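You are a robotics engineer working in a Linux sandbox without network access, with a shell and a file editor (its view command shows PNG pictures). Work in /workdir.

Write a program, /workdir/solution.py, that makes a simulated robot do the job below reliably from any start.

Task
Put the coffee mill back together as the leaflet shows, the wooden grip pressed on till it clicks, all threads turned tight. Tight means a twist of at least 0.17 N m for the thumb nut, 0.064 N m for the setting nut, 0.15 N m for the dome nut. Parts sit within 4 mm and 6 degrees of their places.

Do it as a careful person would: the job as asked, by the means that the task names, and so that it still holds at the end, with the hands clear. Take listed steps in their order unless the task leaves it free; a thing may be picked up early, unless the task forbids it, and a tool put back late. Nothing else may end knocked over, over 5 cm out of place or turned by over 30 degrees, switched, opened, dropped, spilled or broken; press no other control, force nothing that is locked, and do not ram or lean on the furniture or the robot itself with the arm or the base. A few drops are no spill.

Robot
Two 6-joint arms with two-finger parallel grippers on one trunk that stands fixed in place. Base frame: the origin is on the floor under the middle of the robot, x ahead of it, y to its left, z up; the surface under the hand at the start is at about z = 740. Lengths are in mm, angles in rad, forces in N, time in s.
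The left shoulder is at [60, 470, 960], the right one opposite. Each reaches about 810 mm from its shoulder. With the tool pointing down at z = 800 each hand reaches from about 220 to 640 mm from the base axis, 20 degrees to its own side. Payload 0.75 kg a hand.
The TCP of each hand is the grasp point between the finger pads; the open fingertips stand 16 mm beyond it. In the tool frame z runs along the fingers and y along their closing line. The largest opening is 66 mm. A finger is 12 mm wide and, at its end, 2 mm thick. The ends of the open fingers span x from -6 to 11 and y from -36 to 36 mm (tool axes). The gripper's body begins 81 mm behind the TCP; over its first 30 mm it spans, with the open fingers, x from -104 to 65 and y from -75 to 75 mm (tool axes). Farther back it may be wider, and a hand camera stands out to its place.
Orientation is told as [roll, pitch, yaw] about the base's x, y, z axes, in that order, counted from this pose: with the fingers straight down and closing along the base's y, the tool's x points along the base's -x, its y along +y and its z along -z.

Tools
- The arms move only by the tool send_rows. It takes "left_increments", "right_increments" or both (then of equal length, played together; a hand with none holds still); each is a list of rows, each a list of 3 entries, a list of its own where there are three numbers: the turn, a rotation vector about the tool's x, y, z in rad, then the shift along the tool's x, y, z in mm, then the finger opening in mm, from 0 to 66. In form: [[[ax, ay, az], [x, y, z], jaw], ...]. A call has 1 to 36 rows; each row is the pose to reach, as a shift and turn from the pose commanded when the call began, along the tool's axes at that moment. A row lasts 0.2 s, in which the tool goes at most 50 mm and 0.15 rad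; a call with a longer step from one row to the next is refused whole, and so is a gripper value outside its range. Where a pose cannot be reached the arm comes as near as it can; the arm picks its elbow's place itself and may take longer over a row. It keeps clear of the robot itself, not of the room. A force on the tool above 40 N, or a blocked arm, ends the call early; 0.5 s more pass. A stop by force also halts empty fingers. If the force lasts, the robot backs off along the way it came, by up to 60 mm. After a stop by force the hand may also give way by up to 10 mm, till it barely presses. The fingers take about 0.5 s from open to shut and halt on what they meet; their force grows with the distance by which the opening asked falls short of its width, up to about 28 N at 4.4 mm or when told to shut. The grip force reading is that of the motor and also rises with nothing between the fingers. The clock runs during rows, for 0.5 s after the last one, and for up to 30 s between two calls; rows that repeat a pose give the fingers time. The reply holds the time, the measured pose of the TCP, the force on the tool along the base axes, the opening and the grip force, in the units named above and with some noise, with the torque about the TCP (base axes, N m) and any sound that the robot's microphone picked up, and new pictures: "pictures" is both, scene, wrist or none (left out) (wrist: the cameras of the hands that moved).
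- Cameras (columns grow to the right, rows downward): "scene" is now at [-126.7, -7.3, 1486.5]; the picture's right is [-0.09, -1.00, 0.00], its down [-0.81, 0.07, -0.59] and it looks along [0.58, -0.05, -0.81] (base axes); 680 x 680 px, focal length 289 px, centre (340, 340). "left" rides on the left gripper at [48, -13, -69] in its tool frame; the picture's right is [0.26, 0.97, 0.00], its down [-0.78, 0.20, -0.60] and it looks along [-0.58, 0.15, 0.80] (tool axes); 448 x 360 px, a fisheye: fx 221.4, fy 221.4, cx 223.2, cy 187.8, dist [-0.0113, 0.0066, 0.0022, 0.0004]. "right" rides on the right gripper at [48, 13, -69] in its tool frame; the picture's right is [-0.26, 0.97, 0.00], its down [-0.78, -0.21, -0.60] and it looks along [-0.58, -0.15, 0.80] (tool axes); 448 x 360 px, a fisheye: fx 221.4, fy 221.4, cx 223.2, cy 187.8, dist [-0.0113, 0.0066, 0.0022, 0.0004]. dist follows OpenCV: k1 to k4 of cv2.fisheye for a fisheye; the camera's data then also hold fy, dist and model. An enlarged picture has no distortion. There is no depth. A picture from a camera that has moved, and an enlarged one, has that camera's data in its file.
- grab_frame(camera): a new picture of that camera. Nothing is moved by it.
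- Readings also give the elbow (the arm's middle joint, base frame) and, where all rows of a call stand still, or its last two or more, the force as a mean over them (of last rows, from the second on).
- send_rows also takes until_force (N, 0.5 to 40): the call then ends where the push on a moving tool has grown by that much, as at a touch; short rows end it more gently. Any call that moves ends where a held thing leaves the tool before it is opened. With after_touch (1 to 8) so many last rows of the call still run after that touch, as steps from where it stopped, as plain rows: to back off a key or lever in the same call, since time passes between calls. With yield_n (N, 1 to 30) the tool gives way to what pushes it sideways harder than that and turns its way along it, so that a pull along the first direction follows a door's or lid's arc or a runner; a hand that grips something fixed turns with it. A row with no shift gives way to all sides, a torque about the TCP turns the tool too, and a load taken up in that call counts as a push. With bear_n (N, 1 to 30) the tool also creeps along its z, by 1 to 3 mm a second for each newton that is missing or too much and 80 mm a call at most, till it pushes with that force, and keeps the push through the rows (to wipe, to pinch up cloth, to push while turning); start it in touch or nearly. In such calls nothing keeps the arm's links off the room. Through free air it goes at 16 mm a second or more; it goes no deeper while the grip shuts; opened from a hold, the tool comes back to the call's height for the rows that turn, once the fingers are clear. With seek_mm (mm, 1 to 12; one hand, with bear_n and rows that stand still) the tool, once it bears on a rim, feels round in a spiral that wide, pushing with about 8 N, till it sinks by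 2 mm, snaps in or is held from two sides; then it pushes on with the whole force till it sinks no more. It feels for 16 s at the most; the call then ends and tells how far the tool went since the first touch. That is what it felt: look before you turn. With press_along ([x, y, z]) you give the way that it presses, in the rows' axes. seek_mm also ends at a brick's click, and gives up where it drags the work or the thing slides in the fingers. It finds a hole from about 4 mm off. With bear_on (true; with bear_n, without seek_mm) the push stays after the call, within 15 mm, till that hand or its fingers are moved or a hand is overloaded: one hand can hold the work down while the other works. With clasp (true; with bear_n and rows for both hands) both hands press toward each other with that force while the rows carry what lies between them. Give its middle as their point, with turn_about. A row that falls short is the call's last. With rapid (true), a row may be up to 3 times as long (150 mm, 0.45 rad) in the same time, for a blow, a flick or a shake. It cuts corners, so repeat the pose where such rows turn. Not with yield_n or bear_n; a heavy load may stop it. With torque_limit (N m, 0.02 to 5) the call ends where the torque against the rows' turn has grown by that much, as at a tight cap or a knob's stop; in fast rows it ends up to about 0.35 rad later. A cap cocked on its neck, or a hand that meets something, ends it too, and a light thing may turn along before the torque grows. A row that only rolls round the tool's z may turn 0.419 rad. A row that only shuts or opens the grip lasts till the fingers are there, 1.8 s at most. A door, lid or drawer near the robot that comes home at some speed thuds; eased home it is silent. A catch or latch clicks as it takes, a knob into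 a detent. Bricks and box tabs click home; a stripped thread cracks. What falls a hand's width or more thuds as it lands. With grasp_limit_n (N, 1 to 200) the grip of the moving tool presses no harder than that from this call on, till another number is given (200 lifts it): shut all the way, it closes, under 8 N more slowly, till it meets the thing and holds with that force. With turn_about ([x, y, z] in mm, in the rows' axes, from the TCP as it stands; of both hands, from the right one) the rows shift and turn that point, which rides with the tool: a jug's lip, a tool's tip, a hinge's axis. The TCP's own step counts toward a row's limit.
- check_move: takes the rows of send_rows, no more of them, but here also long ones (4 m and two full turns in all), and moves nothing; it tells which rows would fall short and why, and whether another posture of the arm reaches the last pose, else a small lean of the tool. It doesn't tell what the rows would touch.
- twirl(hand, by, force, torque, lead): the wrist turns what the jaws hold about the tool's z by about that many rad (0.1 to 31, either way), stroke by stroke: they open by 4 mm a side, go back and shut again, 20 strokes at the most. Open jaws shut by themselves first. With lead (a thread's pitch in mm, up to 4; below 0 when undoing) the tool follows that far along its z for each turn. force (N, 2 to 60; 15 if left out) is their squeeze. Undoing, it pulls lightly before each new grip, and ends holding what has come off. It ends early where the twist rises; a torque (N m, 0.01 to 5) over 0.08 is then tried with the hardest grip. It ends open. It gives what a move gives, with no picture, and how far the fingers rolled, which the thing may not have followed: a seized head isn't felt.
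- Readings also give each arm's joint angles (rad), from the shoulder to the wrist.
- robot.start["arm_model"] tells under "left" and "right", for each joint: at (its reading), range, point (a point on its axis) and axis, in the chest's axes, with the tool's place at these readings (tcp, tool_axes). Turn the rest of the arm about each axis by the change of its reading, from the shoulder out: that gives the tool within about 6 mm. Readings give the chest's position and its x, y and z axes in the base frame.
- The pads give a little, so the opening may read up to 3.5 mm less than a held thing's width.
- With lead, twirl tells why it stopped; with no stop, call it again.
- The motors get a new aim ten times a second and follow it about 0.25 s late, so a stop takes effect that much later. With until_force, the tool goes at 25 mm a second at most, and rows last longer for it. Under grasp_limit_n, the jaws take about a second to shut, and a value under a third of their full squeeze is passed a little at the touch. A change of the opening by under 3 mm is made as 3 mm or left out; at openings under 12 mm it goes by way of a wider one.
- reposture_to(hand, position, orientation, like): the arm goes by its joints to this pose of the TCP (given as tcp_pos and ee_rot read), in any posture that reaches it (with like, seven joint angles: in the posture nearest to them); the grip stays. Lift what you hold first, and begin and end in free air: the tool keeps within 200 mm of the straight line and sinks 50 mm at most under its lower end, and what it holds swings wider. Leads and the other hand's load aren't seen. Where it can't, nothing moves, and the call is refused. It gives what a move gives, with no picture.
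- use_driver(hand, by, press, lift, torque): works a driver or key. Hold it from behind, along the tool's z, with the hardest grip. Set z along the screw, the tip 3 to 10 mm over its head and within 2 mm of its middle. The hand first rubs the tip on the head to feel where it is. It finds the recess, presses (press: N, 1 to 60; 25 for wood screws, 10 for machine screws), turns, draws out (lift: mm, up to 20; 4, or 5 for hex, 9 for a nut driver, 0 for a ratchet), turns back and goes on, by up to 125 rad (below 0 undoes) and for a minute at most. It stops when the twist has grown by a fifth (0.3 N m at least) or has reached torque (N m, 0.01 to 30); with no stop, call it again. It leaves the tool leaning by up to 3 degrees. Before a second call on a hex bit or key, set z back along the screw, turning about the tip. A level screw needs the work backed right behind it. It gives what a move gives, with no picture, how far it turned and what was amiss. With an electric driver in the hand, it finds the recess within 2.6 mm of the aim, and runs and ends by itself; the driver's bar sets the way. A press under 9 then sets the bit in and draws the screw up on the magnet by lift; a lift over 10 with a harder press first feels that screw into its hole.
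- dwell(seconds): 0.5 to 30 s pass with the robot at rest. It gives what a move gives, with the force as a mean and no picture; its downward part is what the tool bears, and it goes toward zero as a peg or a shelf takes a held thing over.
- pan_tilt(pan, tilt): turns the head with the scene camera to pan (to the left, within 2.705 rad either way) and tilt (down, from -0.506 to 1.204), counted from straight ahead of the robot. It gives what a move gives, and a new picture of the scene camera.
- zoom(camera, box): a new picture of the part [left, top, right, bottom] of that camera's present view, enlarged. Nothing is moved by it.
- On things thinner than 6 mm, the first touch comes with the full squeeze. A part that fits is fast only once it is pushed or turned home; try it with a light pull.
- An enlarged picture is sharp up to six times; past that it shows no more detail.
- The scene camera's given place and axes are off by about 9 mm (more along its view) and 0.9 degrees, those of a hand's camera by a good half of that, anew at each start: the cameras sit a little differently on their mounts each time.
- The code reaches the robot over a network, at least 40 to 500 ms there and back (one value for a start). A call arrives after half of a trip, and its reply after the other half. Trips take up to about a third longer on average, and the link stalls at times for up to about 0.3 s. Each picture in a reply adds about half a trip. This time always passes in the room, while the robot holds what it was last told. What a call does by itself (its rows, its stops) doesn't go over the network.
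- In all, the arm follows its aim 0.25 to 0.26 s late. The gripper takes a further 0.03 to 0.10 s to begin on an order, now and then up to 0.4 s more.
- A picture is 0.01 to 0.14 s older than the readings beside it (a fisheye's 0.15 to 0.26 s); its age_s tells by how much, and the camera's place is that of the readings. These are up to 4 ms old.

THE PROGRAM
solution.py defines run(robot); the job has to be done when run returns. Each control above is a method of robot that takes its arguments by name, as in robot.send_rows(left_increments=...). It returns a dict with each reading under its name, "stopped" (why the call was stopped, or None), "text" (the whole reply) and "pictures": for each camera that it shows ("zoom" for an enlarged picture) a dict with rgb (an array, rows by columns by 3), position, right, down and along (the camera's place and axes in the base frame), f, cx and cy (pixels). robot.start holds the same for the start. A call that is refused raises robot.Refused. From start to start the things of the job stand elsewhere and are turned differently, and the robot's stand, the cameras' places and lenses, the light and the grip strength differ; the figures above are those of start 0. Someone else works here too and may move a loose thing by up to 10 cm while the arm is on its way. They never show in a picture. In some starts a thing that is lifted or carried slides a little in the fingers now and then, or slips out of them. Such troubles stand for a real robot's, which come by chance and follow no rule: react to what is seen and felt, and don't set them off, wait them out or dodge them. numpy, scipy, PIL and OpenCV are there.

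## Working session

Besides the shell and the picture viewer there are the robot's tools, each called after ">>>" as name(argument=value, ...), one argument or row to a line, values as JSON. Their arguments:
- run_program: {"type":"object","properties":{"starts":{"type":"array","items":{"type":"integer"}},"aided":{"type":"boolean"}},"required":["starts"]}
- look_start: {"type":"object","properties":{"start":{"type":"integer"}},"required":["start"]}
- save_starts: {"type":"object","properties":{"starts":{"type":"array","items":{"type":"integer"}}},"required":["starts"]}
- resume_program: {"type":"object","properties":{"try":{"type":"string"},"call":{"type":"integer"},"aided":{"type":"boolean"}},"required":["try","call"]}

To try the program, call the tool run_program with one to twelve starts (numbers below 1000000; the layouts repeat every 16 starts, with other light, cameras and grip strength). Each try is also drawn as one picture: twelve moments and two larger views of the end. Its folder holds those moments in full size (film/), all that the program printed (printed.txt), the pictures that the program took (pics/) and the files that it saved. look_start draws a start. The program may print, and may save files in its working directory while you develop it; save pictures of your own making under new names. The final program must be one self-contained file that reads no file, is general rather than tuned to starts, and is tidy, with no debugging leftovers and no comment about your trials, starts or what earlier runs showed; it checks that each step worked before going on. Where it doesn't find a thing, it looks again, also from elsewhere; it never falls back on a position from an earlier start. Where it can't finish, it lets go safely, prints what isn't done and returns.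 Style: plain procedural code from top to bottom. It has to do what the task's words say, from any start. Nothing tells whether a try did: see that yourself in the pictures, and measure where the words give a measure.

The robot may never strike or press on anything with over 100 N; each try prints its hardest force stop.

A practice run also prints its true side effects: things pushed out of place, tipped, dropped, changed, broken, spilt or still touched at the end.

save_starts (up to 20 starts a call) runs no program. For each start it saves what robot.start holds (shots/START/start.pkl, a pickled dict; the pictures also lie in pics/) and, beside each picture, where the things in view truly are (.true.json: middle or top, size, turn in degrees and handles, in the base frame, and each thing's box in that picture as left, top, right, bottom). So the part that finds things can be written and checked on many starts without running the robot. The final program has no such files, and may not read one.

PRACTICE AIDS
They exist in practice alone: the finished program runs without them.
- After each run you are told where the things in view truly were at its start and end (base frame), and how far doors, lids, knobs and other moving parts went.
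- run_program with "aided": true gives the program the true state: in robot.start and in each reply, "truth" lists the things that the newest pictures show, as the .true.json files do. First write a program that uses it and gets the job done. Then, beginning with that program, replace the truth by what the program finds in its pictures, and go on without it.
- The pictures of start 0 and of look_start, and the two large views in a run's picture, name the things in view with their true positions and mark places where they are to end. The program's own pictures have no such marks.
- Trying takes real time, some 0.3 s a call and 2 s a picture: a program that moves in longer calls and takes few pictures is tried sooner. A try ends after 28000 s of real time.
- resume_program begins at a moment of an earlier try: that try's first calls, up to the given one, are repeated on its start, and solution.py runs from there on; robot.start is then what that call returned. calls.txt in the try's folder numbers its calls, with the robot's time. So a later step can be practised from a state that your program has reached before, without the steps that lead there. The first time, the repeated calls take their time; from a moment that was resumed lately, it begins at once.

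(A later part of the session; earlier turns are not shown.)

```bash
cd /workdir && cat src/1_shapes.py src/2_vision.py
```

```text
"""Puts the coffee mill together as its leaflet shows.

The parts are found by fitting the edges of their shapes to the pictures. The same fits tell how the cameras sit and
how far the joints are off their readings. Lengths are in mm; a pose is a 4 x 4 matrix in the base frame.
"""
import cv2
import numpy as np
from numpy.linalg import inv, norm
from scipy import sparse
from scipy.optimize import least_squares
from scipy.spatial import ConvexHull, cKDTree
from scipy.spatial.transform import Rotation

TABLE = 740.0


# ---------------------------------------------------------------- poses

def turn(vector):
    return cv2.Rodrigues(np.array(vector, float))[0]


def frame(place=(0, 0, 0), axes=np.eye(3)):
    pose = np.eye(4)
    pose[:3, :3] = axes
    pose[:3, 3] = place
    return pose


def flat(x=0, y=0, z=0, yaw=0):
    """A level pose; yaw is in degrees."""
    return frame([x, y, z], turn([0, 0, np.radians(yaw)]))


def apply(pose, points):
    return np.asarray(points, float) @ pose[:3, :3].T + pose[:3, 3]


def unit(vectors):
    return vectors / (norm(vectors, axis=-1, keepdims=True) + 1e-12)


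def raised(pose, height):
    return frame([0, 0, height]) @ pose


def nudged(pose, change):
    """The pose shifted by change[:3] and turned about its own origin by change[3:], both along the base axes."""
    return frame(pose[:3, 3] + change[:3], turn(change[3:]) @ pose[:3, :3])


def change_to(goal, pose):
    return np.r_[goal[:3, 3] - pose[:3, 3], Rotation.from_matrix(goal[:3, :3] @ pose[:3, :3].T).as_rotvec()]


def yaw_of(pose):
    return np.degrees(np.arctan2(pose[1, 0], pose[0, 0]))


def tilt_of(pose):
    return np.degrees(np.arccos(np.clip(pose[2, 2], -1, 1)))


def aligned(pose, axis=(0, 0, 1)):
    """The pose turned the shortest way till its z lies along the axis."""
    across = np.cross(pose[:3, 2], axis)
    return nudged(pose, np.r_[0, 0, 0, unit(across) * np.arctan2(norm(across), pose[:3, 2] @ axis)])


def grid(*ranges):
    return np.array(np.meshgrid(*ranges, indexing='ij'), float).reshape(len(ranges), -1).T


def span(reach, step):
    return np.arange(-int(reach / step), int(reach / step) + 1) * step


# ---------------------------------------------------------------- shapes

def lathe(profile, sides=32, at=(0, 0)):
    """Corners and triangles of the solid that a list of (radius, height) sweeps."""
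    angles = 2 * np.pi * np.arange(sides) / sides
    corners = [(at[0] + r * np.cos(a), at[1] + r * np.sin(a), z) for r, z in profile for a in angles]
    faces = []
    for i in range(len(profile) - 1):
        for j in range(sides):
            a, b = i * sides + j, i * sides + (j + 1) % sides
            if profile[i][0]:
                faces.append((a, b, b + sides))
            if profile[i + 1][0]:
                faces.append((a, b + sides, a + sides))
    return np.array(corners), np.array(faces)


def hull(corners):
    corners = np.array(corners, float)
    shell = ConvexHull(corners)
    faces = shell.simplices.copy()
    a, b, c = corners[faces.T]
    inward = (np.cross(b - a, c - a) * shell.equations[:, :3]).sum(1) < 0
    faces[inward] = faces[inward, ::-1]
    return corners, faces


def box(x0, x1, y0, y1, z0, z1):
    return hull(grid((x0, x1), (y0, y1), (z0, z1)))


def tube(outer, inner, height):
    return lathe([(inner, 0), (outer, 0), (outer, height), (inner, height), (inner, 0)])


def prism(radius, height, sides):
    return lathe([(0, 0), (radius, 0), (radius, height), (0, height)], sides)


def hole(radius, height, y=0):
    return lathe([(radius + .05, height + .02), (radius, height + .02), (radius, height - 1)], 32, (0, y))


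def stud(side):
    return lathe([(2.9, 83.9), (2.9, 141.3), (2.1, 143.6), (0, 143.6)], 16, (0, side * 50))


def case_solids():
    solids = [box(-64.3, 64.3, -64.3, 64.3, .5, 8.3), box(-17.3, 17.3, -42.5, 42.5, 60.5, 66.9),
              box(-56.8, -48.9, -42.5, 42.5, 45.8, 83.9), box(48.9, 56.8, -42.5, 42.5, 8.7, 83.9)]
    for side in (-1, 1):
        solids += [box(-56.8, 56.8, side * 42.5, side * 56.8, 8.7, 83.9),
                   box(-56.8, 48.9, side * 30.2, side * 42.5, 8.7, 45.8), stud(side)]
    return solids


def tray_solids():
    corners, faces = lathe([(3, 45.5), (3, 54), (7.8, 55.5), (7.8, 59.6), (4, 62.6), (0, 62.6)], 16)
    return [box(-45.5, -38.7, -28.7, 28.7, 0, 33.3), box(-38.7, 61.4, 24.6, 28.4, 0, 31.3),
            box(-38.7, 61.4, -28.4, -24.6, 0, 31.3), box(57.6, 61.4, -24.6, 24.6, 0, 31.3),
            box(-38.7, 57.6, -24.6, 24.6, 0, 3.7), (corners[:, ::-1] * [-1, 1, 1] + [0, 0, 17.7], faces)]


def mesh(solids, only_edges=None):
    """Joins solids, and lists the edges between faces that aren't in one plane."""
    starts = np.cumsum([0] + [len(corners) for corners, _ in solids])
    corners = np.vstack([corners for corners, _ in solids])
    faces = np.vstack([faces + start for (_, faces), start in zip(solids, starts)])
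    a, b, c = corners[faces.T]
    normals = unit(np.cross(b - a, c - a))
    left_of = {(face[i], face[i - 2]): k for k, face in enumerate(faces.tolist()) for i in range(3)}
    edges = np.array([(i, j, k, left_of[j, i]) for (i, j), k in left_of.items()
                      if i < j and (j, i) in left_of and (not only_edges or (i, j) in only_edges)])
    bend = (normals[edges[:, 2]] * normals[edges[:, 3]]).sum(1)
    return dict(corners=corners, faces=faces, normals=normals, edges=edges[bend < .9999], sharp=bend[bend < .9999] < .6)


def fingertip(side):
    """The forked end of a finger, whose pad lies at y = 0 of the tool."""
    inner = [(9, 0, 15.7), (-1.3, 0, 15.7), (-20.2, 5.2, -36), (-10, 5.2, -36), (1.5, 2, -4.6), (12.3, 5.2, -36),
             (25.4, 5.2, -36)]
    outer = [(9, 1.1, 15.7), (-1.3, 1.1, 15.7), (-20.7, 24.4, -36), (-10, 24.4, -36), (1.5, 9, -4.6),
             (12.3, 25.1, -36), (18.4, 25.1, -36)]
    faces = [(0, 4, 1), (1, 4, 3), (1, 3, 2), (0, 5, 4), (0, 6, 5)]
    faces += [(a + 7, c + 7, b + 7) for a, b, c in faces]
    for a in range(7):
        faces += [(a, (a + 1) % 7, (a + 1) % 7 + 7), (a, (a + 1) % 7 + 7, a + 7)]
    solid = np.array(inner + outer) * [1, side, 1], np.array(faces)[:, ::-side]
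    return mesh([solid], [(0, 1), (1, 2), (3, 4), (4, 5), (0, 6), (7, 13), (8, 9), (7, 8)])


def finger_slices(sections, side=1):
    """Convex pieces of a finger, between cross sections given as (z, x from, x to, y from, y to)."""
    return [np.vstack([grid(s[1:3], s[3:], s[:1]) for s in pair]) * [1, side, 1]
            for pair in zip(sections, sections[1:])]


# Each part stands on z = 0 of its own frame. The case's front faces -x and its studs lie on the y axis.
SHAPES = {
    'case': mesh(case_solids()),
    'studs': mesh([stud(-1), stud(1)]),
    'board': mesh([box(-62, 62, -62, 62, 0, 7.4), hole(20.9, 7.4), hole(3.9, 7.4, 50), hole(3.9, 7.4, -50)]),
    'tray': mesh(tray_solids()),
    'hopper': mesh([lathe([(27.3, 0), (30.4, 0), (30.4, 7), (43.1, 31.7), (39.9, 31.7), (27.3, 7), (27.3, 0)], 48)]),
    'ring': mesh([lathe([(15.3, 0), (20.1, 0), (20.1, 19.7), (26, 19.7), (26, 24.7), (15.3, 24.7), (15.3, 0)], 40)]),
    'bridge': mesh([box(-9, 9, -61, 61, 0, 5.8), hole(4.5, 5.8), hole(3.75, 5.8, 50), hole(3.75, 5.8, -50)]),
    'crank': mesh([tube(9.6, 4.2, 13.8), box(-5.4, 5.4, -75, -8, 0, 5.3),
                   lathe([(0, 0), (7.9, 0), (7.9, 5.3), (3.2, 5.3), (3.2, 21), (0, 21)], 20, (0, -80.2))]),
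    'spindle': mesh([lathe([(0, 0), (14, 0), (14, 7), (7.1, 28), (3.9, 28), (3.9, 110.5), (3, 113), (0, 113)], 24)]),
    'setting': mesh([prism(17, 9.9, 10), hole(4.3, 9.9)]),
    'thumb': mesh([lathe([(0, 0), (6, 0), (6, 4.2), (12.5, 4.2), (12.5, 12.9), (0, 12.9)], 12), hole(3.3, 12.9)]),
    'dome': mesh([prism(12.6, 11, 8), lathe([(9.55, 11.02), (9.5, 11.02), (8.9, 13.9), (7.3, 16.4), (4.7, 18.2),
                                             (2.5, 19), (0, 19.3)], 24)]),
    'grip': mesh([lathe([(0, 0), (8.9, 0), (8.9, 20.9), (12.6, 21.9), (14.1, 23.2), (13.8, 31.7), (13, 33.5),
                         (11, 35.3), (0, 37)])]),
    'spacer': mesh([tube(8, 4.5, 11.9)]),
    'collar': mesh([tube(9, 4.4, 8)]),
    'rest': mesh([box(-42.4, 42.4, 21, 29, 0, 9.5), box(-42.4, 42.4, -29, -21, 0, 9.5),
                  box(-5.8, 5.8, -21, 21, 0, 3.5)]),
}
FINGERTIPS = {side: fingertip(side) for side in (1, -1)}
FINGER_OUTLINE = [(17, -3, 11, -1, 3), (-27, -19, 24, 3, 23), (-50, -28, 35, 5, 31), (-80, -28, 32, 6, 33)]
FINGERS = {side: mesh([hull(piece) for piece in finger_slices(FINGER_OUTLINE, side)]) for side in (1, -1)}


# ---------------------------------------------------------------- edges in pictures

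def piece(pose, shapes=(), spread=(0, 0, 0, 0, 0, 0)):
    """Something rigid for fit() to move: shapes is a list of (mesh, pose in the piece), spread is in mm and degrees."""
    return dict(pose=pose, guess=pose, shapes=list(shapes), spread=np.r_[spread[:3], np.radians(spread[3:])] + 1e-6,
                score=0.0, seen=0)


def camera_of(picture):
    axes = np.array([picture['right'], picture['down'], picture['along']]).T
    return frame(picture['position'], Rotation.from_matrix(axes).as_matrix())


def view_of(picture, rig, mount, screens=()):
    """A picture with its gradients. The camera sits at mount on the piece rig; screens on the rig block the sight."""
    smooth = cv2.GaussianBlur(picture['rgb'].astype(np.float32), (0, 0), .9)
    level = cv2.blur(cv2.blur(smooth, (21, 21)), (21, 21)) + 25
    return dict(rgb=picture['rgb'], f=picture['f'], centre=np.array([picture['cx'], picture['cy']]) - .5,
                dist=picture.get('dist'), size=np.array(picture['rgb'].shape[1::-1]), rig=rig, mount=mount,
                screens=screens, dx=cv2.Sobel(smooth, cv2.CV_32F, 1, 0, scale=1 / 8) / level,
                dy=cv2.Sobel(smooth, cv2.CV_32F, 0, 1, scale=1 / 8) / level)


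def eye(view):
    return view['rig']['pose'] @ view['mount']


def pixel(view, points):
    """Where points, given in the camera's frame, show in the picture."""
    if view['dist'] is None:
        return view['f'] * points[..., :2] / np.maximum(points[..., 2:], 1e-3) + view['centre']
    radius = np.hypot(points[..., 0], points[..., 1]) + 1e-9
    angle = np.arctan2(radius, points[..., 2])
    bent = angle * np.polyval([*view['dist'][::-1], 1], angle * angle)
    return view['f'] * (bent / radius)[..., None] * points[..., :2] + view['centre']


def in_picture(view, points):
    at = pixel(view, points)
    return (at > 4).all(-1) & (at < view['size'] - 5).all(-1) & (unit(points)[..., 2] > .5)


def outline(view, pieces, spacing=4, crop=True):
    """For each piece the points on its visible edges and the edges' directions there, in the camera's frame."""
    to_camera = inv(eye(view))
    fronts, points, ways, owners = [], [], [], []
    for number, thing in enumerate([*pieces, piece(view['rig']['pose'], view['screens'])]):
        for shape, offset in thing['shapes']:
            pose = to_camera @ thing['pose'] @ offset
            corners, edges = apply(pose, shape['corners']), shape['edges']
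            facing = ((shape['normals'] @ pose[:3, :3].T) * corners[shape['faces'][:, 0]]).sum(1) < 0
            fronts.append(corners[shape['faces'][facing]])
            if thing['spread'].max() < 1e-3:
                continue
            one, other = facing[edges[:, 2]], facing[edges[:, 3]]
            a, b = corners[edges[(one != other) | (shape['sharp'] & one), :2].T]
            lengths = norm(unit(a) - unit(b), axis=1) * view['f']
            ends = np.r_[0, np.cumsum(lengths)]
            along = np.arange(spacing / 2, ends[-1], spacing)
            i = np.searchsorted(ends, along) - 1
            points.append(a[i] + ((along - ends[i]) / lengths[i])[:, None] * (b - a)[i])
            ways.append(unit(b - a)[i])
            owners.append(np.full(len(i), number))
    points, ways, owners = np.vstack(points), np.vstack(ways), np.concatenate(owners)
    shown = in_picture(view, points) | (not crop)
    rays = unit(points)
    ahead = (points - .7 * rays).astype(np.float32)
    for triangles in fronts:
        triangles = triangles[np.abs(np.linalg.det(triangles)) > 1e-3]
        if len(triangles):
            cone = unit(triangles.reshape(-1, 3))
            near = np.flatnonzero(shown & (rays @ cone.mean(0) >= (cone @ cone.mean(0)).min()))
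            a, b, c = ahead[near] @ np.ascontiguousarray(inv(triangles).T, np.float32)
            shown[near[((a > 0) & (b > 0) & (c > 0) & (a + b + c > 1)).any(1)]] = False
    return [(points[shown & (owners == n)], ways[shown & (owners == n)]) for n in range(len(pieces))]


def edge_normals(view, points, ways):
    return unit(pixel(view, points + .01 * ways) - pixel(view, points))[:, ::-1] * [1, -1]


def nearby_edges(view, at, normals, reach):
    """Distances to the three strongest edges that cross each normal, and their weights."""
    steps = np.arange(-reach - 1, reach + 1.01, .5)
    tangents = normals[:, ::-1] * [1, -1]
    across = along = 0
    for aside in (-1.5, 0, 1.5):
        spots = ((at + aside * tangents)[:, None] + steps[:, None] * normals[:, None]).astype(np.float32)
        dx, dy = (cv2.remap(view[key], spots, None, cv2.INTER_CUBIC) / 3 for key in ('dx', 'dy'))
        across = across + dx * normals[:, None, :1] + dy * normals[:, None, 1:]
        along = along + dx * tangents[:, None, :1] + dy * tangents[:, None, 1:]
    across, along = norm(across, axis=2), norm(along, axis=2)[:, 1:-1]
    before, here, after = across[:, :-2], across[:, 1:-1], across[:, 2:]
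    weights = ((here > before) & (here >= after)) * here ** 2 / (here ** 2 + .04 ** 2 + 4 * along ** 2)
    distances = steps[1:-1] + .25 * (before - after) / np.minimum(before - 2 * here + after, -1e-9)
    best = np.argsort(-weights, axis=1)[:, :3]
    weights = np.take_along_axis(weights, best, 1)
    return np.take_along_axis(distances, best, 1) * (weights > .12), weights * (weights > .12)


def fit(views, pieces, reaches=(5, 3, 2)):
    """Moves the pieces and the cameras' rigs till the edges lie on those in the pictures, and scores each piece."""
    movers = list({id(thing): thing for thing in [*pieces, *(view['rig'] for view in views)]}.values())
    columns = {id(thing): np.arange(6 * i, 6 * i + 6) for i, thing in enumerate(movers)}
    stiffness = np.concatenate([thing['spread'] for thing in movers]) ** -2.0
    for reach in reaches:
        blocks = []
        for view in views:
            camera, shown = eye(view), view.get('shows', pieces)
            for thing, (points, ways) in zip(shown, outline(view, shown)):
                if len(points):
                    at, normals, world = pixel(view, points), edge_normals(view, points, ways), apply(camera, points)
                    slope = np.stack([((pixel(view, points + .01 * axis) - at) * normals).sum(1) / .01
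                                      for axis in camera[:3, :3]], 1)
                    slopes = np.hstack([slope, np.cross(world - thing['pose'][:3, 3], slope),
                                        -slope, -np.cross(world - view['rig']['pose'][:3, 3], slope)])
                    where = np.tile(np.r_[columns[id(thing)], columns[id(view['rig'])]], (len(points), 1))
                    found = nearby_edges(view, at, normals, reach * max(1, (view['f'] / 400) ** .5))
                    blocks.append((slopes, where, *found))
        if not blocks:
            return
        slopes, where, distances, weights = map(np.vstack, zip(*blocks))
        jacobian = sparse.csr_matrix((slopes.ravel(), where.ravel(), 12 * np.arange(len(slopes) + 1)),
                                     (len(slopes), len(stiffness)))
        strayed = np.concatenate([change_to(thing['pose'], thing['guess']) for thing in movers])
        step = np.zeros(len(stiffness))
        for blur in np.geomspace(max(reach / 2, .7), max(reach / 6, .5), 6):
            belief = weights * np.exp(-.5 * ((distances - (jacobian @ step)[:, None]) / blur) ** 2)
            belief *= .25 / blur ** 2 / (belief.sum(1, keepdims=True) + .15)
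            normal = (jacobian.T @ jacobian.multiply(belief.sum(1)[:, None])).toarray() + np.diag(stiffness)
            step = np.linalg.solve(normal, jacobian.T @ (belief * distances).sum(1) - stiffness * strayed)
        met = ((np.abs(distances - (jacobian @ step)[:, None]) < 1) & (weights > 0)).any(1)
        for thing in movers:
            own = (where[:, ::6] == columns[id(thing)][0]).any(1)
            thing['pose'] = nudged(thing['pose'], step[columns[id(thing)]])
            thing['seen'], thing['score'] = own.sum(), met[own].sum() / (own.sum() + 5)


def edge_maps(view, blur):
    """How much each pixel looks like an edge of each of eight directions, compared with its surroundings."""
    if view.get('blur') != blur:
        xx, xy, yy = ((view[a] * view[b]).sum(2) for a, b in (('dx', 'dx'), ('dx', 'dy'), ('dy', 'dy')))
        maps = []
        for angle in np.arange(8) * np.pi / 8:
            c, s = float(np.cos(angle)), float(np.sin(angle))
            share = np.square((xx * c * c + 2 * xy * c * s + yy * s * s) / (xx + yy + 1e-9))
            fine = cv2.GaussianBlur(share * share * (xx + yy) / (xx + yy + .04 ** 2), (0, 0), blur)
            maps.append(np.pad((fine - cv2.blur(fine, (21, 21)))[1:-1, 1:-1], 1))
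        view['maps'], view['blur'] = np.stack(maps), blur
    return view['maps']


def agreement(view, points, ways, shifts, turns=None, blur=1.5):
    """How well the edges match the picture after each shift (and turn); the poorer ones are given up early."""
    scores, alive = np.zeros(len(shifts)), np.arange(len(shifts))
    if len(points) < 8:
        return scores
    order = np.resize(np.random.default_rng(0).permutation(len(points)), 300)
    normals = edge_normals(view, points, ways)
    direction = np.round(np.arctan2(normals[:, 1], normals[:, 0]) * 8 / np.pi).astype(int) % 8
    for some in np.split(order, [16, 70]):
        moved = points[some] if turns is None else points[some] @ turns[alive]
        at = np.clip(pixel(view, moved + shifts[alive, None]) + .5, 0, view['size'] - 1).astype(int)
        scores[alive] += edge_maps(view, blur)[direction[some], at[..., 1], at[..., 0]].sum(1) / len(order)
        alive = alive[np.argsort(-scores[alive])[:len(alive) // 10 + 30]]
    return scores


def slide(view, thing, others, shifts, turns=((0, 0, 0),)):
    """Gives the piece the best of the shifts and turns (degrees), as a start for fit()."""
    start, tries = thing['pose'], []
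    for angles in np.radians(turns):
        thing['pose'] = nudged(start, np.r_[0, 0, 0, angles])
        scores = agreement(view, *outline(view, [thing, *others], 8)[0], shifts @ eye(view)[:3, :3], blur=2.2)
        tries.append((scores.max(), np.r_[shifts[scores.argmax()], angles]))
    score, change = max(tries, key=lambda entry: entry[0])
    thing['pose'] = nudged(start, change) if score > 0 else start


def swivel(view, pieces):
    """Turns the view's rig about the camera till the pieces roughly match the picture."""
    points, ways = map(np.vstack, zip(*outline(view, pieces, 5)))
    turns = Rotation.from_rotvec(np.radians(grid(span(10, .7), span(10, .7), span(7, 1.75)))).as_matrix()
    best = turns[agreement(view, points, ways, np.zeros((len(turns), 3)), turns).argmax()]
    view['rig']['pose'] = eye(view) @ frame(axes=best) @ inv(view['mount'])
    view.update(maps=None, blur=None)


def silhouette(view, pieces):
    mask = np.zeros(view['rgb'].shape[:2], np.uint8)
    for thing in pieces:
        for shape, offset in thing['shapes']:
            corners = apply(inv(eye(view)) @ thing['pose'] @ offset, shape['corners'])
            if corners[:, 2].min() > 10:
                for triangle in np.round(pixel(view, corners)).astype(np.int32)[shape['faces']]:
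                    cv2.fillConvexPoly(mask, triangle, 1)
    return mask


def tints(view):
    """Each pixel's colour beside the picture's usual one, which is the table's: logs of red/green and blue/green."""
    if 'tints' not in view:
        colour = np.log(cv2.blur(view['rgb'], (3, 3)) + np.float32(8))
        colour = colour[..., ::2] - colour[..., 1:2]
        view['tints'] = colour - np.median(colour[::8, ::8], (0, 1))
    return view['tints']
```

```bash
cd /workdir && cat src/3_find.py src/4_arm.py
```

```text
# ---------------------------------------------------------------- finding the parts

THINGS = {}  # name: pose; a name's first word is its kind
TINTS = {'case': (.2, -.19), 'board': (.13, -.02), 'tray': (.06, -.24), 'hopper': (.87, .11), 'ring': (-.21, .29),
         'bridge': (-.25, .33), 'crank': (-.25, .33), 'spindle': (-.04, .02), 'setting': (-.23, .31),
         'thumb': (-.02, -.53), 'dome': (-.17, .21), 'grip': (.04, -.24), 'spacer': (-.17, .12), 'collar': (0, -.55)}
SYMMETRY = {'case': 1, 'tray': 1, 'crank': 1, 'board': 2, 'bridge': 2}  # all other parts are round
FLATS = {'thumb': 12, 'setting': 10, 'dome': 8}
BUILT = ['case']  # the parts that are on the mill
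ON_RESTS = 'board', 'bridge', 'crank'
SEATS = {'case': flat(), 'board': flat(z=85), 'tray': flat(-12.5, 0, 9.7), 'ring': flat(z=73), 'spindle': flat(z=70),
         'hopper': flat(z=93), 'bridge': flat(z=125), 'thumb': flat(0, -50, 131), 'thumb 2': flat(0, 50, 131),
         'spacer': flat(z=131), 'setting': flat(z=143.7), 'crank': flat(z=153.7, yaw=-62), 'collar': flat(z=167.6),
         'dome': flat(z=175.5), 'grip': flat(-70.8, -37.7, 159)}
PLAY = {kind: (aside, aside, up, lean, lean, yaw) for kind, (aside, up, lean, yaw) in {  # in mm and degrees
    'case': (1.2, .1, .02, 1), 'board': (.6, .1, .1, .6), 'tray': (20, .2, .2, 2), 'ring': (.8, .15, .2, 0),
    'spindle': (1, .2, 2, 0), 'hopper': (1.2, .2, .3, 0), 'bridge': (.6, .3, .4, .6), 'thumb': (1, 4, .3, 8),
    'spacer': (1, .3, 1, 0), 'setting': (1, 4, 1, 8), 'crank': (1.2, .7, 5, 4), 'collar': (1.5, 1, 4, 0),
    'dome': (1.5, 4, 1.5, 8), 'grip': (1, 4, 2, 0)}.items()}
# What each part goes onto, and how high above its seat it hovers, meets that thing and is let go.
ENTRIES = {'board': ('case', 88, 58.5, 2.5), 'ring': ('board', 50, 19.5, 4.5), 'spindle': ('ring', 58, 28, 2.5),
           'hopper': ('ring', 105, 5, 2.5), 'bridge': ('spindle', 86, 58, 3), 'thumb': ('case', 42, 12.5, 7),
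           'spacer': ('spindle', 80, 52, 4), 'setting': ('spindle', 68, 39.5, 8), 'crank': ('spindle', 58, 29.5, 2.5),
           'collar': ('spindle', 44, 15.5, 3), 'dome': ('spindle', 36, 9, 8), 'grip': ('crank', 46, 15.7, 6)}


def kind_of(name):
    return name.split()[0]


def surface_dots(shape, spacing=4):
    dots = [shape['corners']]
    for a, b, c in shape['corners'][shape['faces']]:
        count = int(1.5 * norm([a - b, b - c, c - a], axis=1).max() / spacing) + 1
        i, j = np.tril_indices(count + 1)
        dots.append(a + np.outer(i, b - a) / count + np.outer(j, c - b) / count)
    dots = np.vstack(dots)
    if shape is SHAPES['board']:
        dots = dots[norm(dots[:, :2], axis=1) > 20]
    return dots[np.unique(np.round(dots / spacing), axis=0, return_index=True)[1]]


DOTS = {kind: surface_dots(shape) for kind, shape in SHAPES.items()}
FINGER_DOTS = {side: surface_dots(shape) for side, shape in FINGERS.items()}


def dots_of(name, pose=None):
    return apply(THINGS[name] if pose is None else pose, DOTS[kind_of(name)])


def part(name, spread=(0, 0, 0, 0, 0, 0), pose=None):
    return piece(THINGS[name] if pose is None else pose, [(SHAPES[kind_of(name)], np.eye(4))], spread)


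def bystanders(place, *apart_from):
    """The known things near a place, as pieces that only block the sight."""
    return [part(name) for name, pose in THINGS.items()
            if name not in apart_from and norm(pose[:2, 3] - place[:2]) < 190]


def standing(name, height=TABLE, yaw=0, reach=180):
    """Upright poses of a part over the origin, in all directions that look different."""
    kind = kind_of(name)
    yaws = span(min(reach, 180 / SYMMETRY[kind]), 4) if kind in SYMMETRY else [0]
    return [flat(0, 0, height, yaw + more) for more in yaws]


def likely_places(view, name, places, lift):
    """The places where the part's middle would show in the picture, in its colour and not on a known thing."""
    kind = kind_of(name)
    middles = apply(inv(eye(view)), places + lift)
    places, middles = places[in_picture(view, middles)], middles[in_picture(view, middles)]
    if not len(places):
        return places
    alike = silhouette(view, [part(other) for other in THINGS if other != name]) == 0
    if kind != 'spindle':  # it mirrors the table
        alike &= norm(tints(view) - np.float32(TINTS[kind]), axis=2) < .6 * norm(TINTS[kind])
    width = int(np.ptp(DOTS[kind][:, 0]) * view['f'] / np.median(middles[:, 2])) + 1
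    at = pixel(view, middles).astype(int)
    return places[cv2.blur(alike.astype(np.float32), (width, width))[at[:, 1], at[:, 0]] > .12]


def search(views, name, stances, around=(465, -80), reach=(260, 480)):
    """Looks for a part in any of the stances all over an area. Gives a score from 0 to 1 and the best pose."""
    kind = kind_of(name)
    step = 3 if np.ptp(DOTS[kind][:, 0]) > 60 else 2
    area = grid(around[0] + span(reach[0], step), around[1] + span(reach[1], step), [0])
    hits = []
    for view in views:
        places = likely_places(view, name, area, [0, 0, dots_of(name, stances[0])[:, 2].mean()])
        for stance in stances if len(places) else ():
            stance = frame(dots_of(name, stance).mean(0) * [-1, -1, 0]) @ stance
            middle = np.median(places, 0)
            trial = part(name, (1, 1, 0, 0, 0, 0), frame(middle) @ stance)
            scores = agreement(view, *outline(view, [trial], 3, False)[0], (places - middle) @ eye(view)[:3, :3])
            for _ in range(3):
                best = scores.argmax()
                hits.append((scores[best], frame(places[best]) @ stance, view))
                scores[norm(places - places[best], axis=1) < 6] = -1
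    results = [(0, None)]
    for _, pose, view in sorted(hits, key=lambda hit: -hit[0])[:5]:
        trial = part(name, (3, 3, 0, 0, 0, 4), pose)
        fit([view], [trial, *bystanders(pose[:3, 3], name)], (3, 2))
        inside = tints(view)[cv2.erode(silhouette(view, [trial]), None) > 0]
        taken = any(norm(pose[:2, 3] - trial['pose'][:2, 3]) < 12 for other, pose in THINGS.items()
                    if other != name and kind_of(other) != 'rest')
        if len(inside) and not taken:
            results.append((trial['score'] - max(0, norm(np.median(inside, 0) - TINTS[kind]) - .1), trial['pose']))
    return max(results, key=lambda result: result[0])


# ---------------------------------------------------------------- the arms

SHOULDERS = {'left': np.array([60., 470, 960]), 'right': np.array([60., -470, 960])}
UPPER_ARM, FOREARM, HAND = 305.85, 300.0, 199.7
LOWEST, HIGHEST = np.array([-3, -1.2, .4, -2.2, .35, -2.6]), np.array([3, 1.41, 2.7, 2.2, 2.1, 2.6])
GIVE = np.array([5, 5, 5, 30, 30, 30]) / 1000  # rad for each N m
DOWN = np.diag([-1., 1, -1])
ROBOT = {}  # the link to the robot and its latest readings
ARMS = {hand: dict(errors=np.zeros(9),  # of the six joint readings and of the shoulder's place
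                   mount=np.eye(4),  # how the hand's camera is off its given place
                   command=None,  # the joint angles last commanded
                   goal=None,  # the joint angles that they were to bring about
                   way=np.zeros(6),  # the direction in which each joint last went, against its friction
                   bias=np.zeros(6),  # what else each joint trails by, as under a load
                   held=None,  # the name of the part in the fingers
                   grip=None,  # the tool's pose in that part's frame
                   origin=None,  # where that part was taken from
                   jaw=66.0, width=0.0, barring=False) for hand in SHOULDERS}


class Mishap(Exception):
    """A step didn't go as planned."""


def call(control, **arguments):
    try:
        reply = getattr(ROBOT['link'], control)(**arguments)
    except ROBOT['link'].Refused as refusal:
        raise Mishap(f'{control} was refused: {refusal}') from None
    if 'left_tcp_pos' in reply:
        ROBOT['now'] = reply
    return reply


def reading(hand, what):
    return ROBOT['now'][f'{hand}_{what}']


def aim(place, yaw, tilt=0):
    """The tool's pose with the fingers tilted from straight down toward the direction yaw (degrees)."""
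    return frame(place, turn([0, 0, np.radians(yaw)]) @ turn([0, -np.radians(tilt), 0]) @ DOWN)


def chain(hand, angles):
    """A point on each joint's axis, the axes, and the tool's pose."""
    axes, axis_list = np.eye(3), []
    for angle, about in zip(angles, (2, 1, 1, 2, 1, 2)):
        axis_list.append(axes[:, about])
        axes = axes @ turn(np.eye(3)[about] * angle)
    shoulder = SHOULDERS[hand]
    elbow = shoulder + UPPER_ARM * turn(axis_list[1] * angles[1])[:, 2]
    wrist = elbow + FOREARM * axis_list[3]
    points = np.array([shoulder, shoulder, elbow, wrist, wrist, wrist])
    return points, np.array(axis_list), frame(wrist + HAND * axes[:, 2], axes)


def forward(hand, angles):
    return chain(hand, angles)[2]


def inverse(hand, pose):
    wrist = pose[:3, 3] - HAND * pose[:3, 2] - SHOULDERS[hand]
    elbow = np.arccos(min(1, (wrist @ wrist - UPPER_ARM ** 2 - FOREARM ** 2) / (2 * UPPER_ARM * FOREARM)))
    swing = np.arctan2(wrist[1], wrist[0])
    lean = np.arccos(wrist[2] / norm(wrist)) - np.arctan2(FOREARM * np.sin(elbow), UPPER_ARM + FOREARM * np.cos(elbow))
    rest = (turn([0, 0, swing]) @ turn([0, lean + elbow, 0])).T @ pose[:3, :3]
    return np.array([swing, lean, elbow, np.arctan2(rest[1, 2], rest[0, 2]), np.arccos(np.clip(rest[2, 2], -1, 1)),
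                     np.arctan2(rest[2, 1], -rest[2, 0])])


def true_pose(hand, angles, errors=None):
    errors = ARMS[hand]['errors'] if errors is None else errors
    return frame(errors[6:]) @ forward(hand, angles + errors[:6])


def angles_for(hand, pose):
    errors = ARMS[hand]['errors']
    return inverse(hand, frame(-errors[6:]) @ pose) - errors[:6]


def read_pose(hand):
    return frame(reading(hand, 'tcp_pos'), Rotation.from_euler('xyz', reading(hand, 'ee_rot')).as_matrix() @ DOWN)


def joints(hand):
    return inverse(hand, read_pose(hand))


def tool(hand):
    return true_pose(hand, joints(hand))


def lag(hand, angles):
    """How far the soft joints trail their command: by friction, by the links' weight and by the load."""
    points, axes, pose = chain(hand, angles)
    weight = np.zeros(6)
    for mass, middle, borne_by in ((.8, points[1:3].mean(0), 2), (.9, points[2:4].mean(0), 3),
                                   (.9, apply(pose, [-12, 0, -115]), 6)):
        weight[:borne_by] += (axes * np.cross(middle - points, [0, 0, -.00981 * mass])).sum(1)[:borne_by]
    friction = ARMS[hand]['way'] * [4, 3 + 1.25 * abs(weight[1]), 8, 2.6, 2.1, 5]
    return (friction - weight * [0, 2.45, 2.75, 10, 6, 0]) / 1000 + ARMS[hand]['bias']


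def learn_lag(hand):
    """Takes what the arm now trails by as what it will trail by on its further way."""
    arm = ARMS[hand]
    arm['goal'] = joints(hand)
    arm['bias'] += arm['command'] - arm['goal'] - lag(hand, arm['goal'])


def anchor(hand):
    """Commands the present pose outright, so that the rows that follow start from a known command."""
    arm = ARMS[hand]
    arm.update(goal=joints(hand), way=np.zeros(6), bias=np.zeros(6))
    command = arm['goal'] + lag(hand, arm['goal'])
    pose = forward(hand, command)
    call('reposture_to', hand=hand, position=pose[:3, 3].tolist(), like=reading(hand, 'joint angles'),
         orientation=Rotation.from_matrix(pose[:3, :3] @ DOWN).as_euler('xyz').tolist())
    arm['command'] = command


def lost_load(hand):
    return ARMS[hand]['held'] and reading(hand, 'width') < .4 * ARMS[hand]['width'] - .5


def send(hand, commands, **options):
    """Sends one row for each set of joint angles. Tells whether the torque limit among the options ended the call."""
    arm = ARMS[hand]
    for first in range(0, len(commands), 36):
        start = inv(forward(hand, arm['command']))
        steps = [change_to(start @ forward(hand, angles), np.eye(4)) for angles in commands[first:first + 36]]
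        rows = [[step[3:].tolist(), step[:3].tolist(), float(arm['jaw'])] for step in steps]
        stopped = call('send_rows', **{f'{hand}_increments': rows}, **options)['stopped']
        arm['command'] = commands[first:first + 36][-1]
        if stopped:
            arm['command'] = joints(hand)
            anchor(hand)
            if 'torque' not in stopped:
                raise Mishap(stopped)
            return True
    if lost_load(hand):
        raise Mishap(f'the {arm["held"]} left the fingers')
    return False


def wait_till_still(hand):
    for _ in range(12):
        before = joints(hand)
        call('dwell', seconds=.5)
        if np.abs(joints(hand) - before).max() < .004:
            return


def follow(hand, path, settle=True):
    """Leads the joints through a list of angles. To settle, the command ends where friction keeps them still."""
    arm, commands = ARMS[hand], []
    for angles in path:
        arm['way'] = np.clip(arm['way'] + (angles - arm['goal']) / .002, -1, 1)
        arm['goal'] = angles
        commands.append(angles + lag(hand, angles))
    if settle:
        arm['way'] = np.zeros(6)
        commands += [commands[-1], arm['goal'] + lag(hand, arm['goal'])]
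    send(hand, commands)
    if np.abs(joints(hand) - arm['goal']).max() > .03:
        wait_till_still(hand)


def path_between(hand, start, end, speed, straight):
    """Joint angles, row by row, that ease from start to end at no more than speed mm a row."""
    first = forward(hand, start)
    change = change_to(forward(hand, end), first)

    def on_the_way(share):
        return inverse(hand, nudged(first, share * change)) if straight else start + share * (end - start)

    poses = [forward(hand, on_the_way(share)) for share in np.linspace(0, 1, 9)]
    steps = np.array([change_to(b, a) for a, b in zip(poses, poses[1:])])
    rows = max(norm(steps[:, :3], axis=1).max() / speed, norm(steps[:, 3:], axis=1).max() / min(.12, speed / 170),
               np.abs(end - start).max() / 8 / .16)
    count = int(np.ceil(4 * np.pi * rows + .01))
    return [on_the_way((1 - np.cos(np.pi * (i + 1) / count)) / 2) for i in range(count)]


def move(hand, pose, speed=8, settle=True):
    follow(hand, path_between(hand, ARMS[hand]['goal'], angles_for(hand, pose), speed, True), settle)


def move_exactly(hand, pose, speed=8):
    move(hand, pose, speed)
    if np.abs(pose[:3, 3] - tool(hand)[:3, 3]).max() > 1.5:
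        learn_lag(hand)
        move(hand, pose, 5)


def trim(hand, pose):
    """Brings the fingertips onto their line by the wrist alone, whose joints stick the least."""
    for _ in range(3):
        miss = apply(inv(tool(hand)) @ pose, [0, 0, 10])[:2]
        if norm(miss) < .7:
            return
        _, axes, now = chain(hand, joints(hand))
        change = np.linalg.solve((HAND + 10) * (np.cross(axes[3:5], now[:3, 2]) @ now[:3, :2]).T, miss)
        send(hand, [ARMS[hand]['command'] + np.r_[0, 0, 0, change, 0]])
        ARMS[hand]['goal'] = joints(hand)


def shift(hand, by, rows=1):
    """Shifts the command as it stands; against something solid that makes about 0.6 N for each mm."""
    start = forward(hand, ARMS[hand]['command'])
    send(hand, [inverse(hand, frame(np.multiply(by, (i + 1) / rows)) @ start) for i in range(rows)])
    ARMS[hand]['goal'] = joints(hand)


def roll(hand, angle, rate=.4, **options):
    """Turns the wrist, clockwise as seen from behind the tool."""
    count = int(abs(angle) / rate) + 1
    start = ARMS[hand]['command']
    stopped = send(hand, [start + np.eye(6)[5] * angle * (i + 1) / count for i in range(count)], **options)
    ARMS[hand]['goal'] = joints(hand)
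    return stopped


def set_jaw(hand, opening):
    ARMS[hand]['jaw'] = min(66, opening)
    send(hand, [ARMS[hand]['command']] * 2)
    return reading(hand, 'width')


def press(hand, force):
    """Bears straight down on what the tool touches, by straining the soft joints as that force does."""
    arm = ARMS[hand]
    points, axes, pose = chain(hand, joints(hand))
    give = GIVE * (axes * np.cross(pose[:3, 3] - points, [0, 0, -force / 1000])).sum(1)
    arm.update(goal=joints(hand), way=np.zeros(6), bias=np.zeros(6))
    send(hand, np.linspace(arm['command'], arm['goal'] + lag(hand, arm['goal']) + give, 4)[1:])


def glide(hand, pose, depth, point, step=1.2, force=4.0):
    """Sinks in small steps till the tool is depth below the pose, keeping a point of the tool on its line.

    Gives False where something bears the tool with the force before it gets there.
    """
    outward = turn([0, 0, joints(hand)[0]])
    free, least = [], np.inf
    for count in range(90):
        out, aside, above = (apply(tool(hand), point) - apply(pose, point)) @ outward
        if above < -depth:
            return True
        least = min(least, above + step * count)
        late = above + step * count - least
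        if late < 2 and len(free) < 8:
            free.append(reading(hand, 'force')[2])
        if late > 1.5 * force + 10 or late > force + 2.5 and reading(hand, 'force')[2] > np.median(free) + force:
            break
        least += .1
        wound = 500 * (ARMS[hand]['command'][0] - joints(hand)[0])
        shift(hand, outward @ [np.clip(-.3 * out, -.2, .2) * step, -.6 * aside - 3 * np.clip(aside / .6, -1, 1) - wound,
                               -step])
    return False
```

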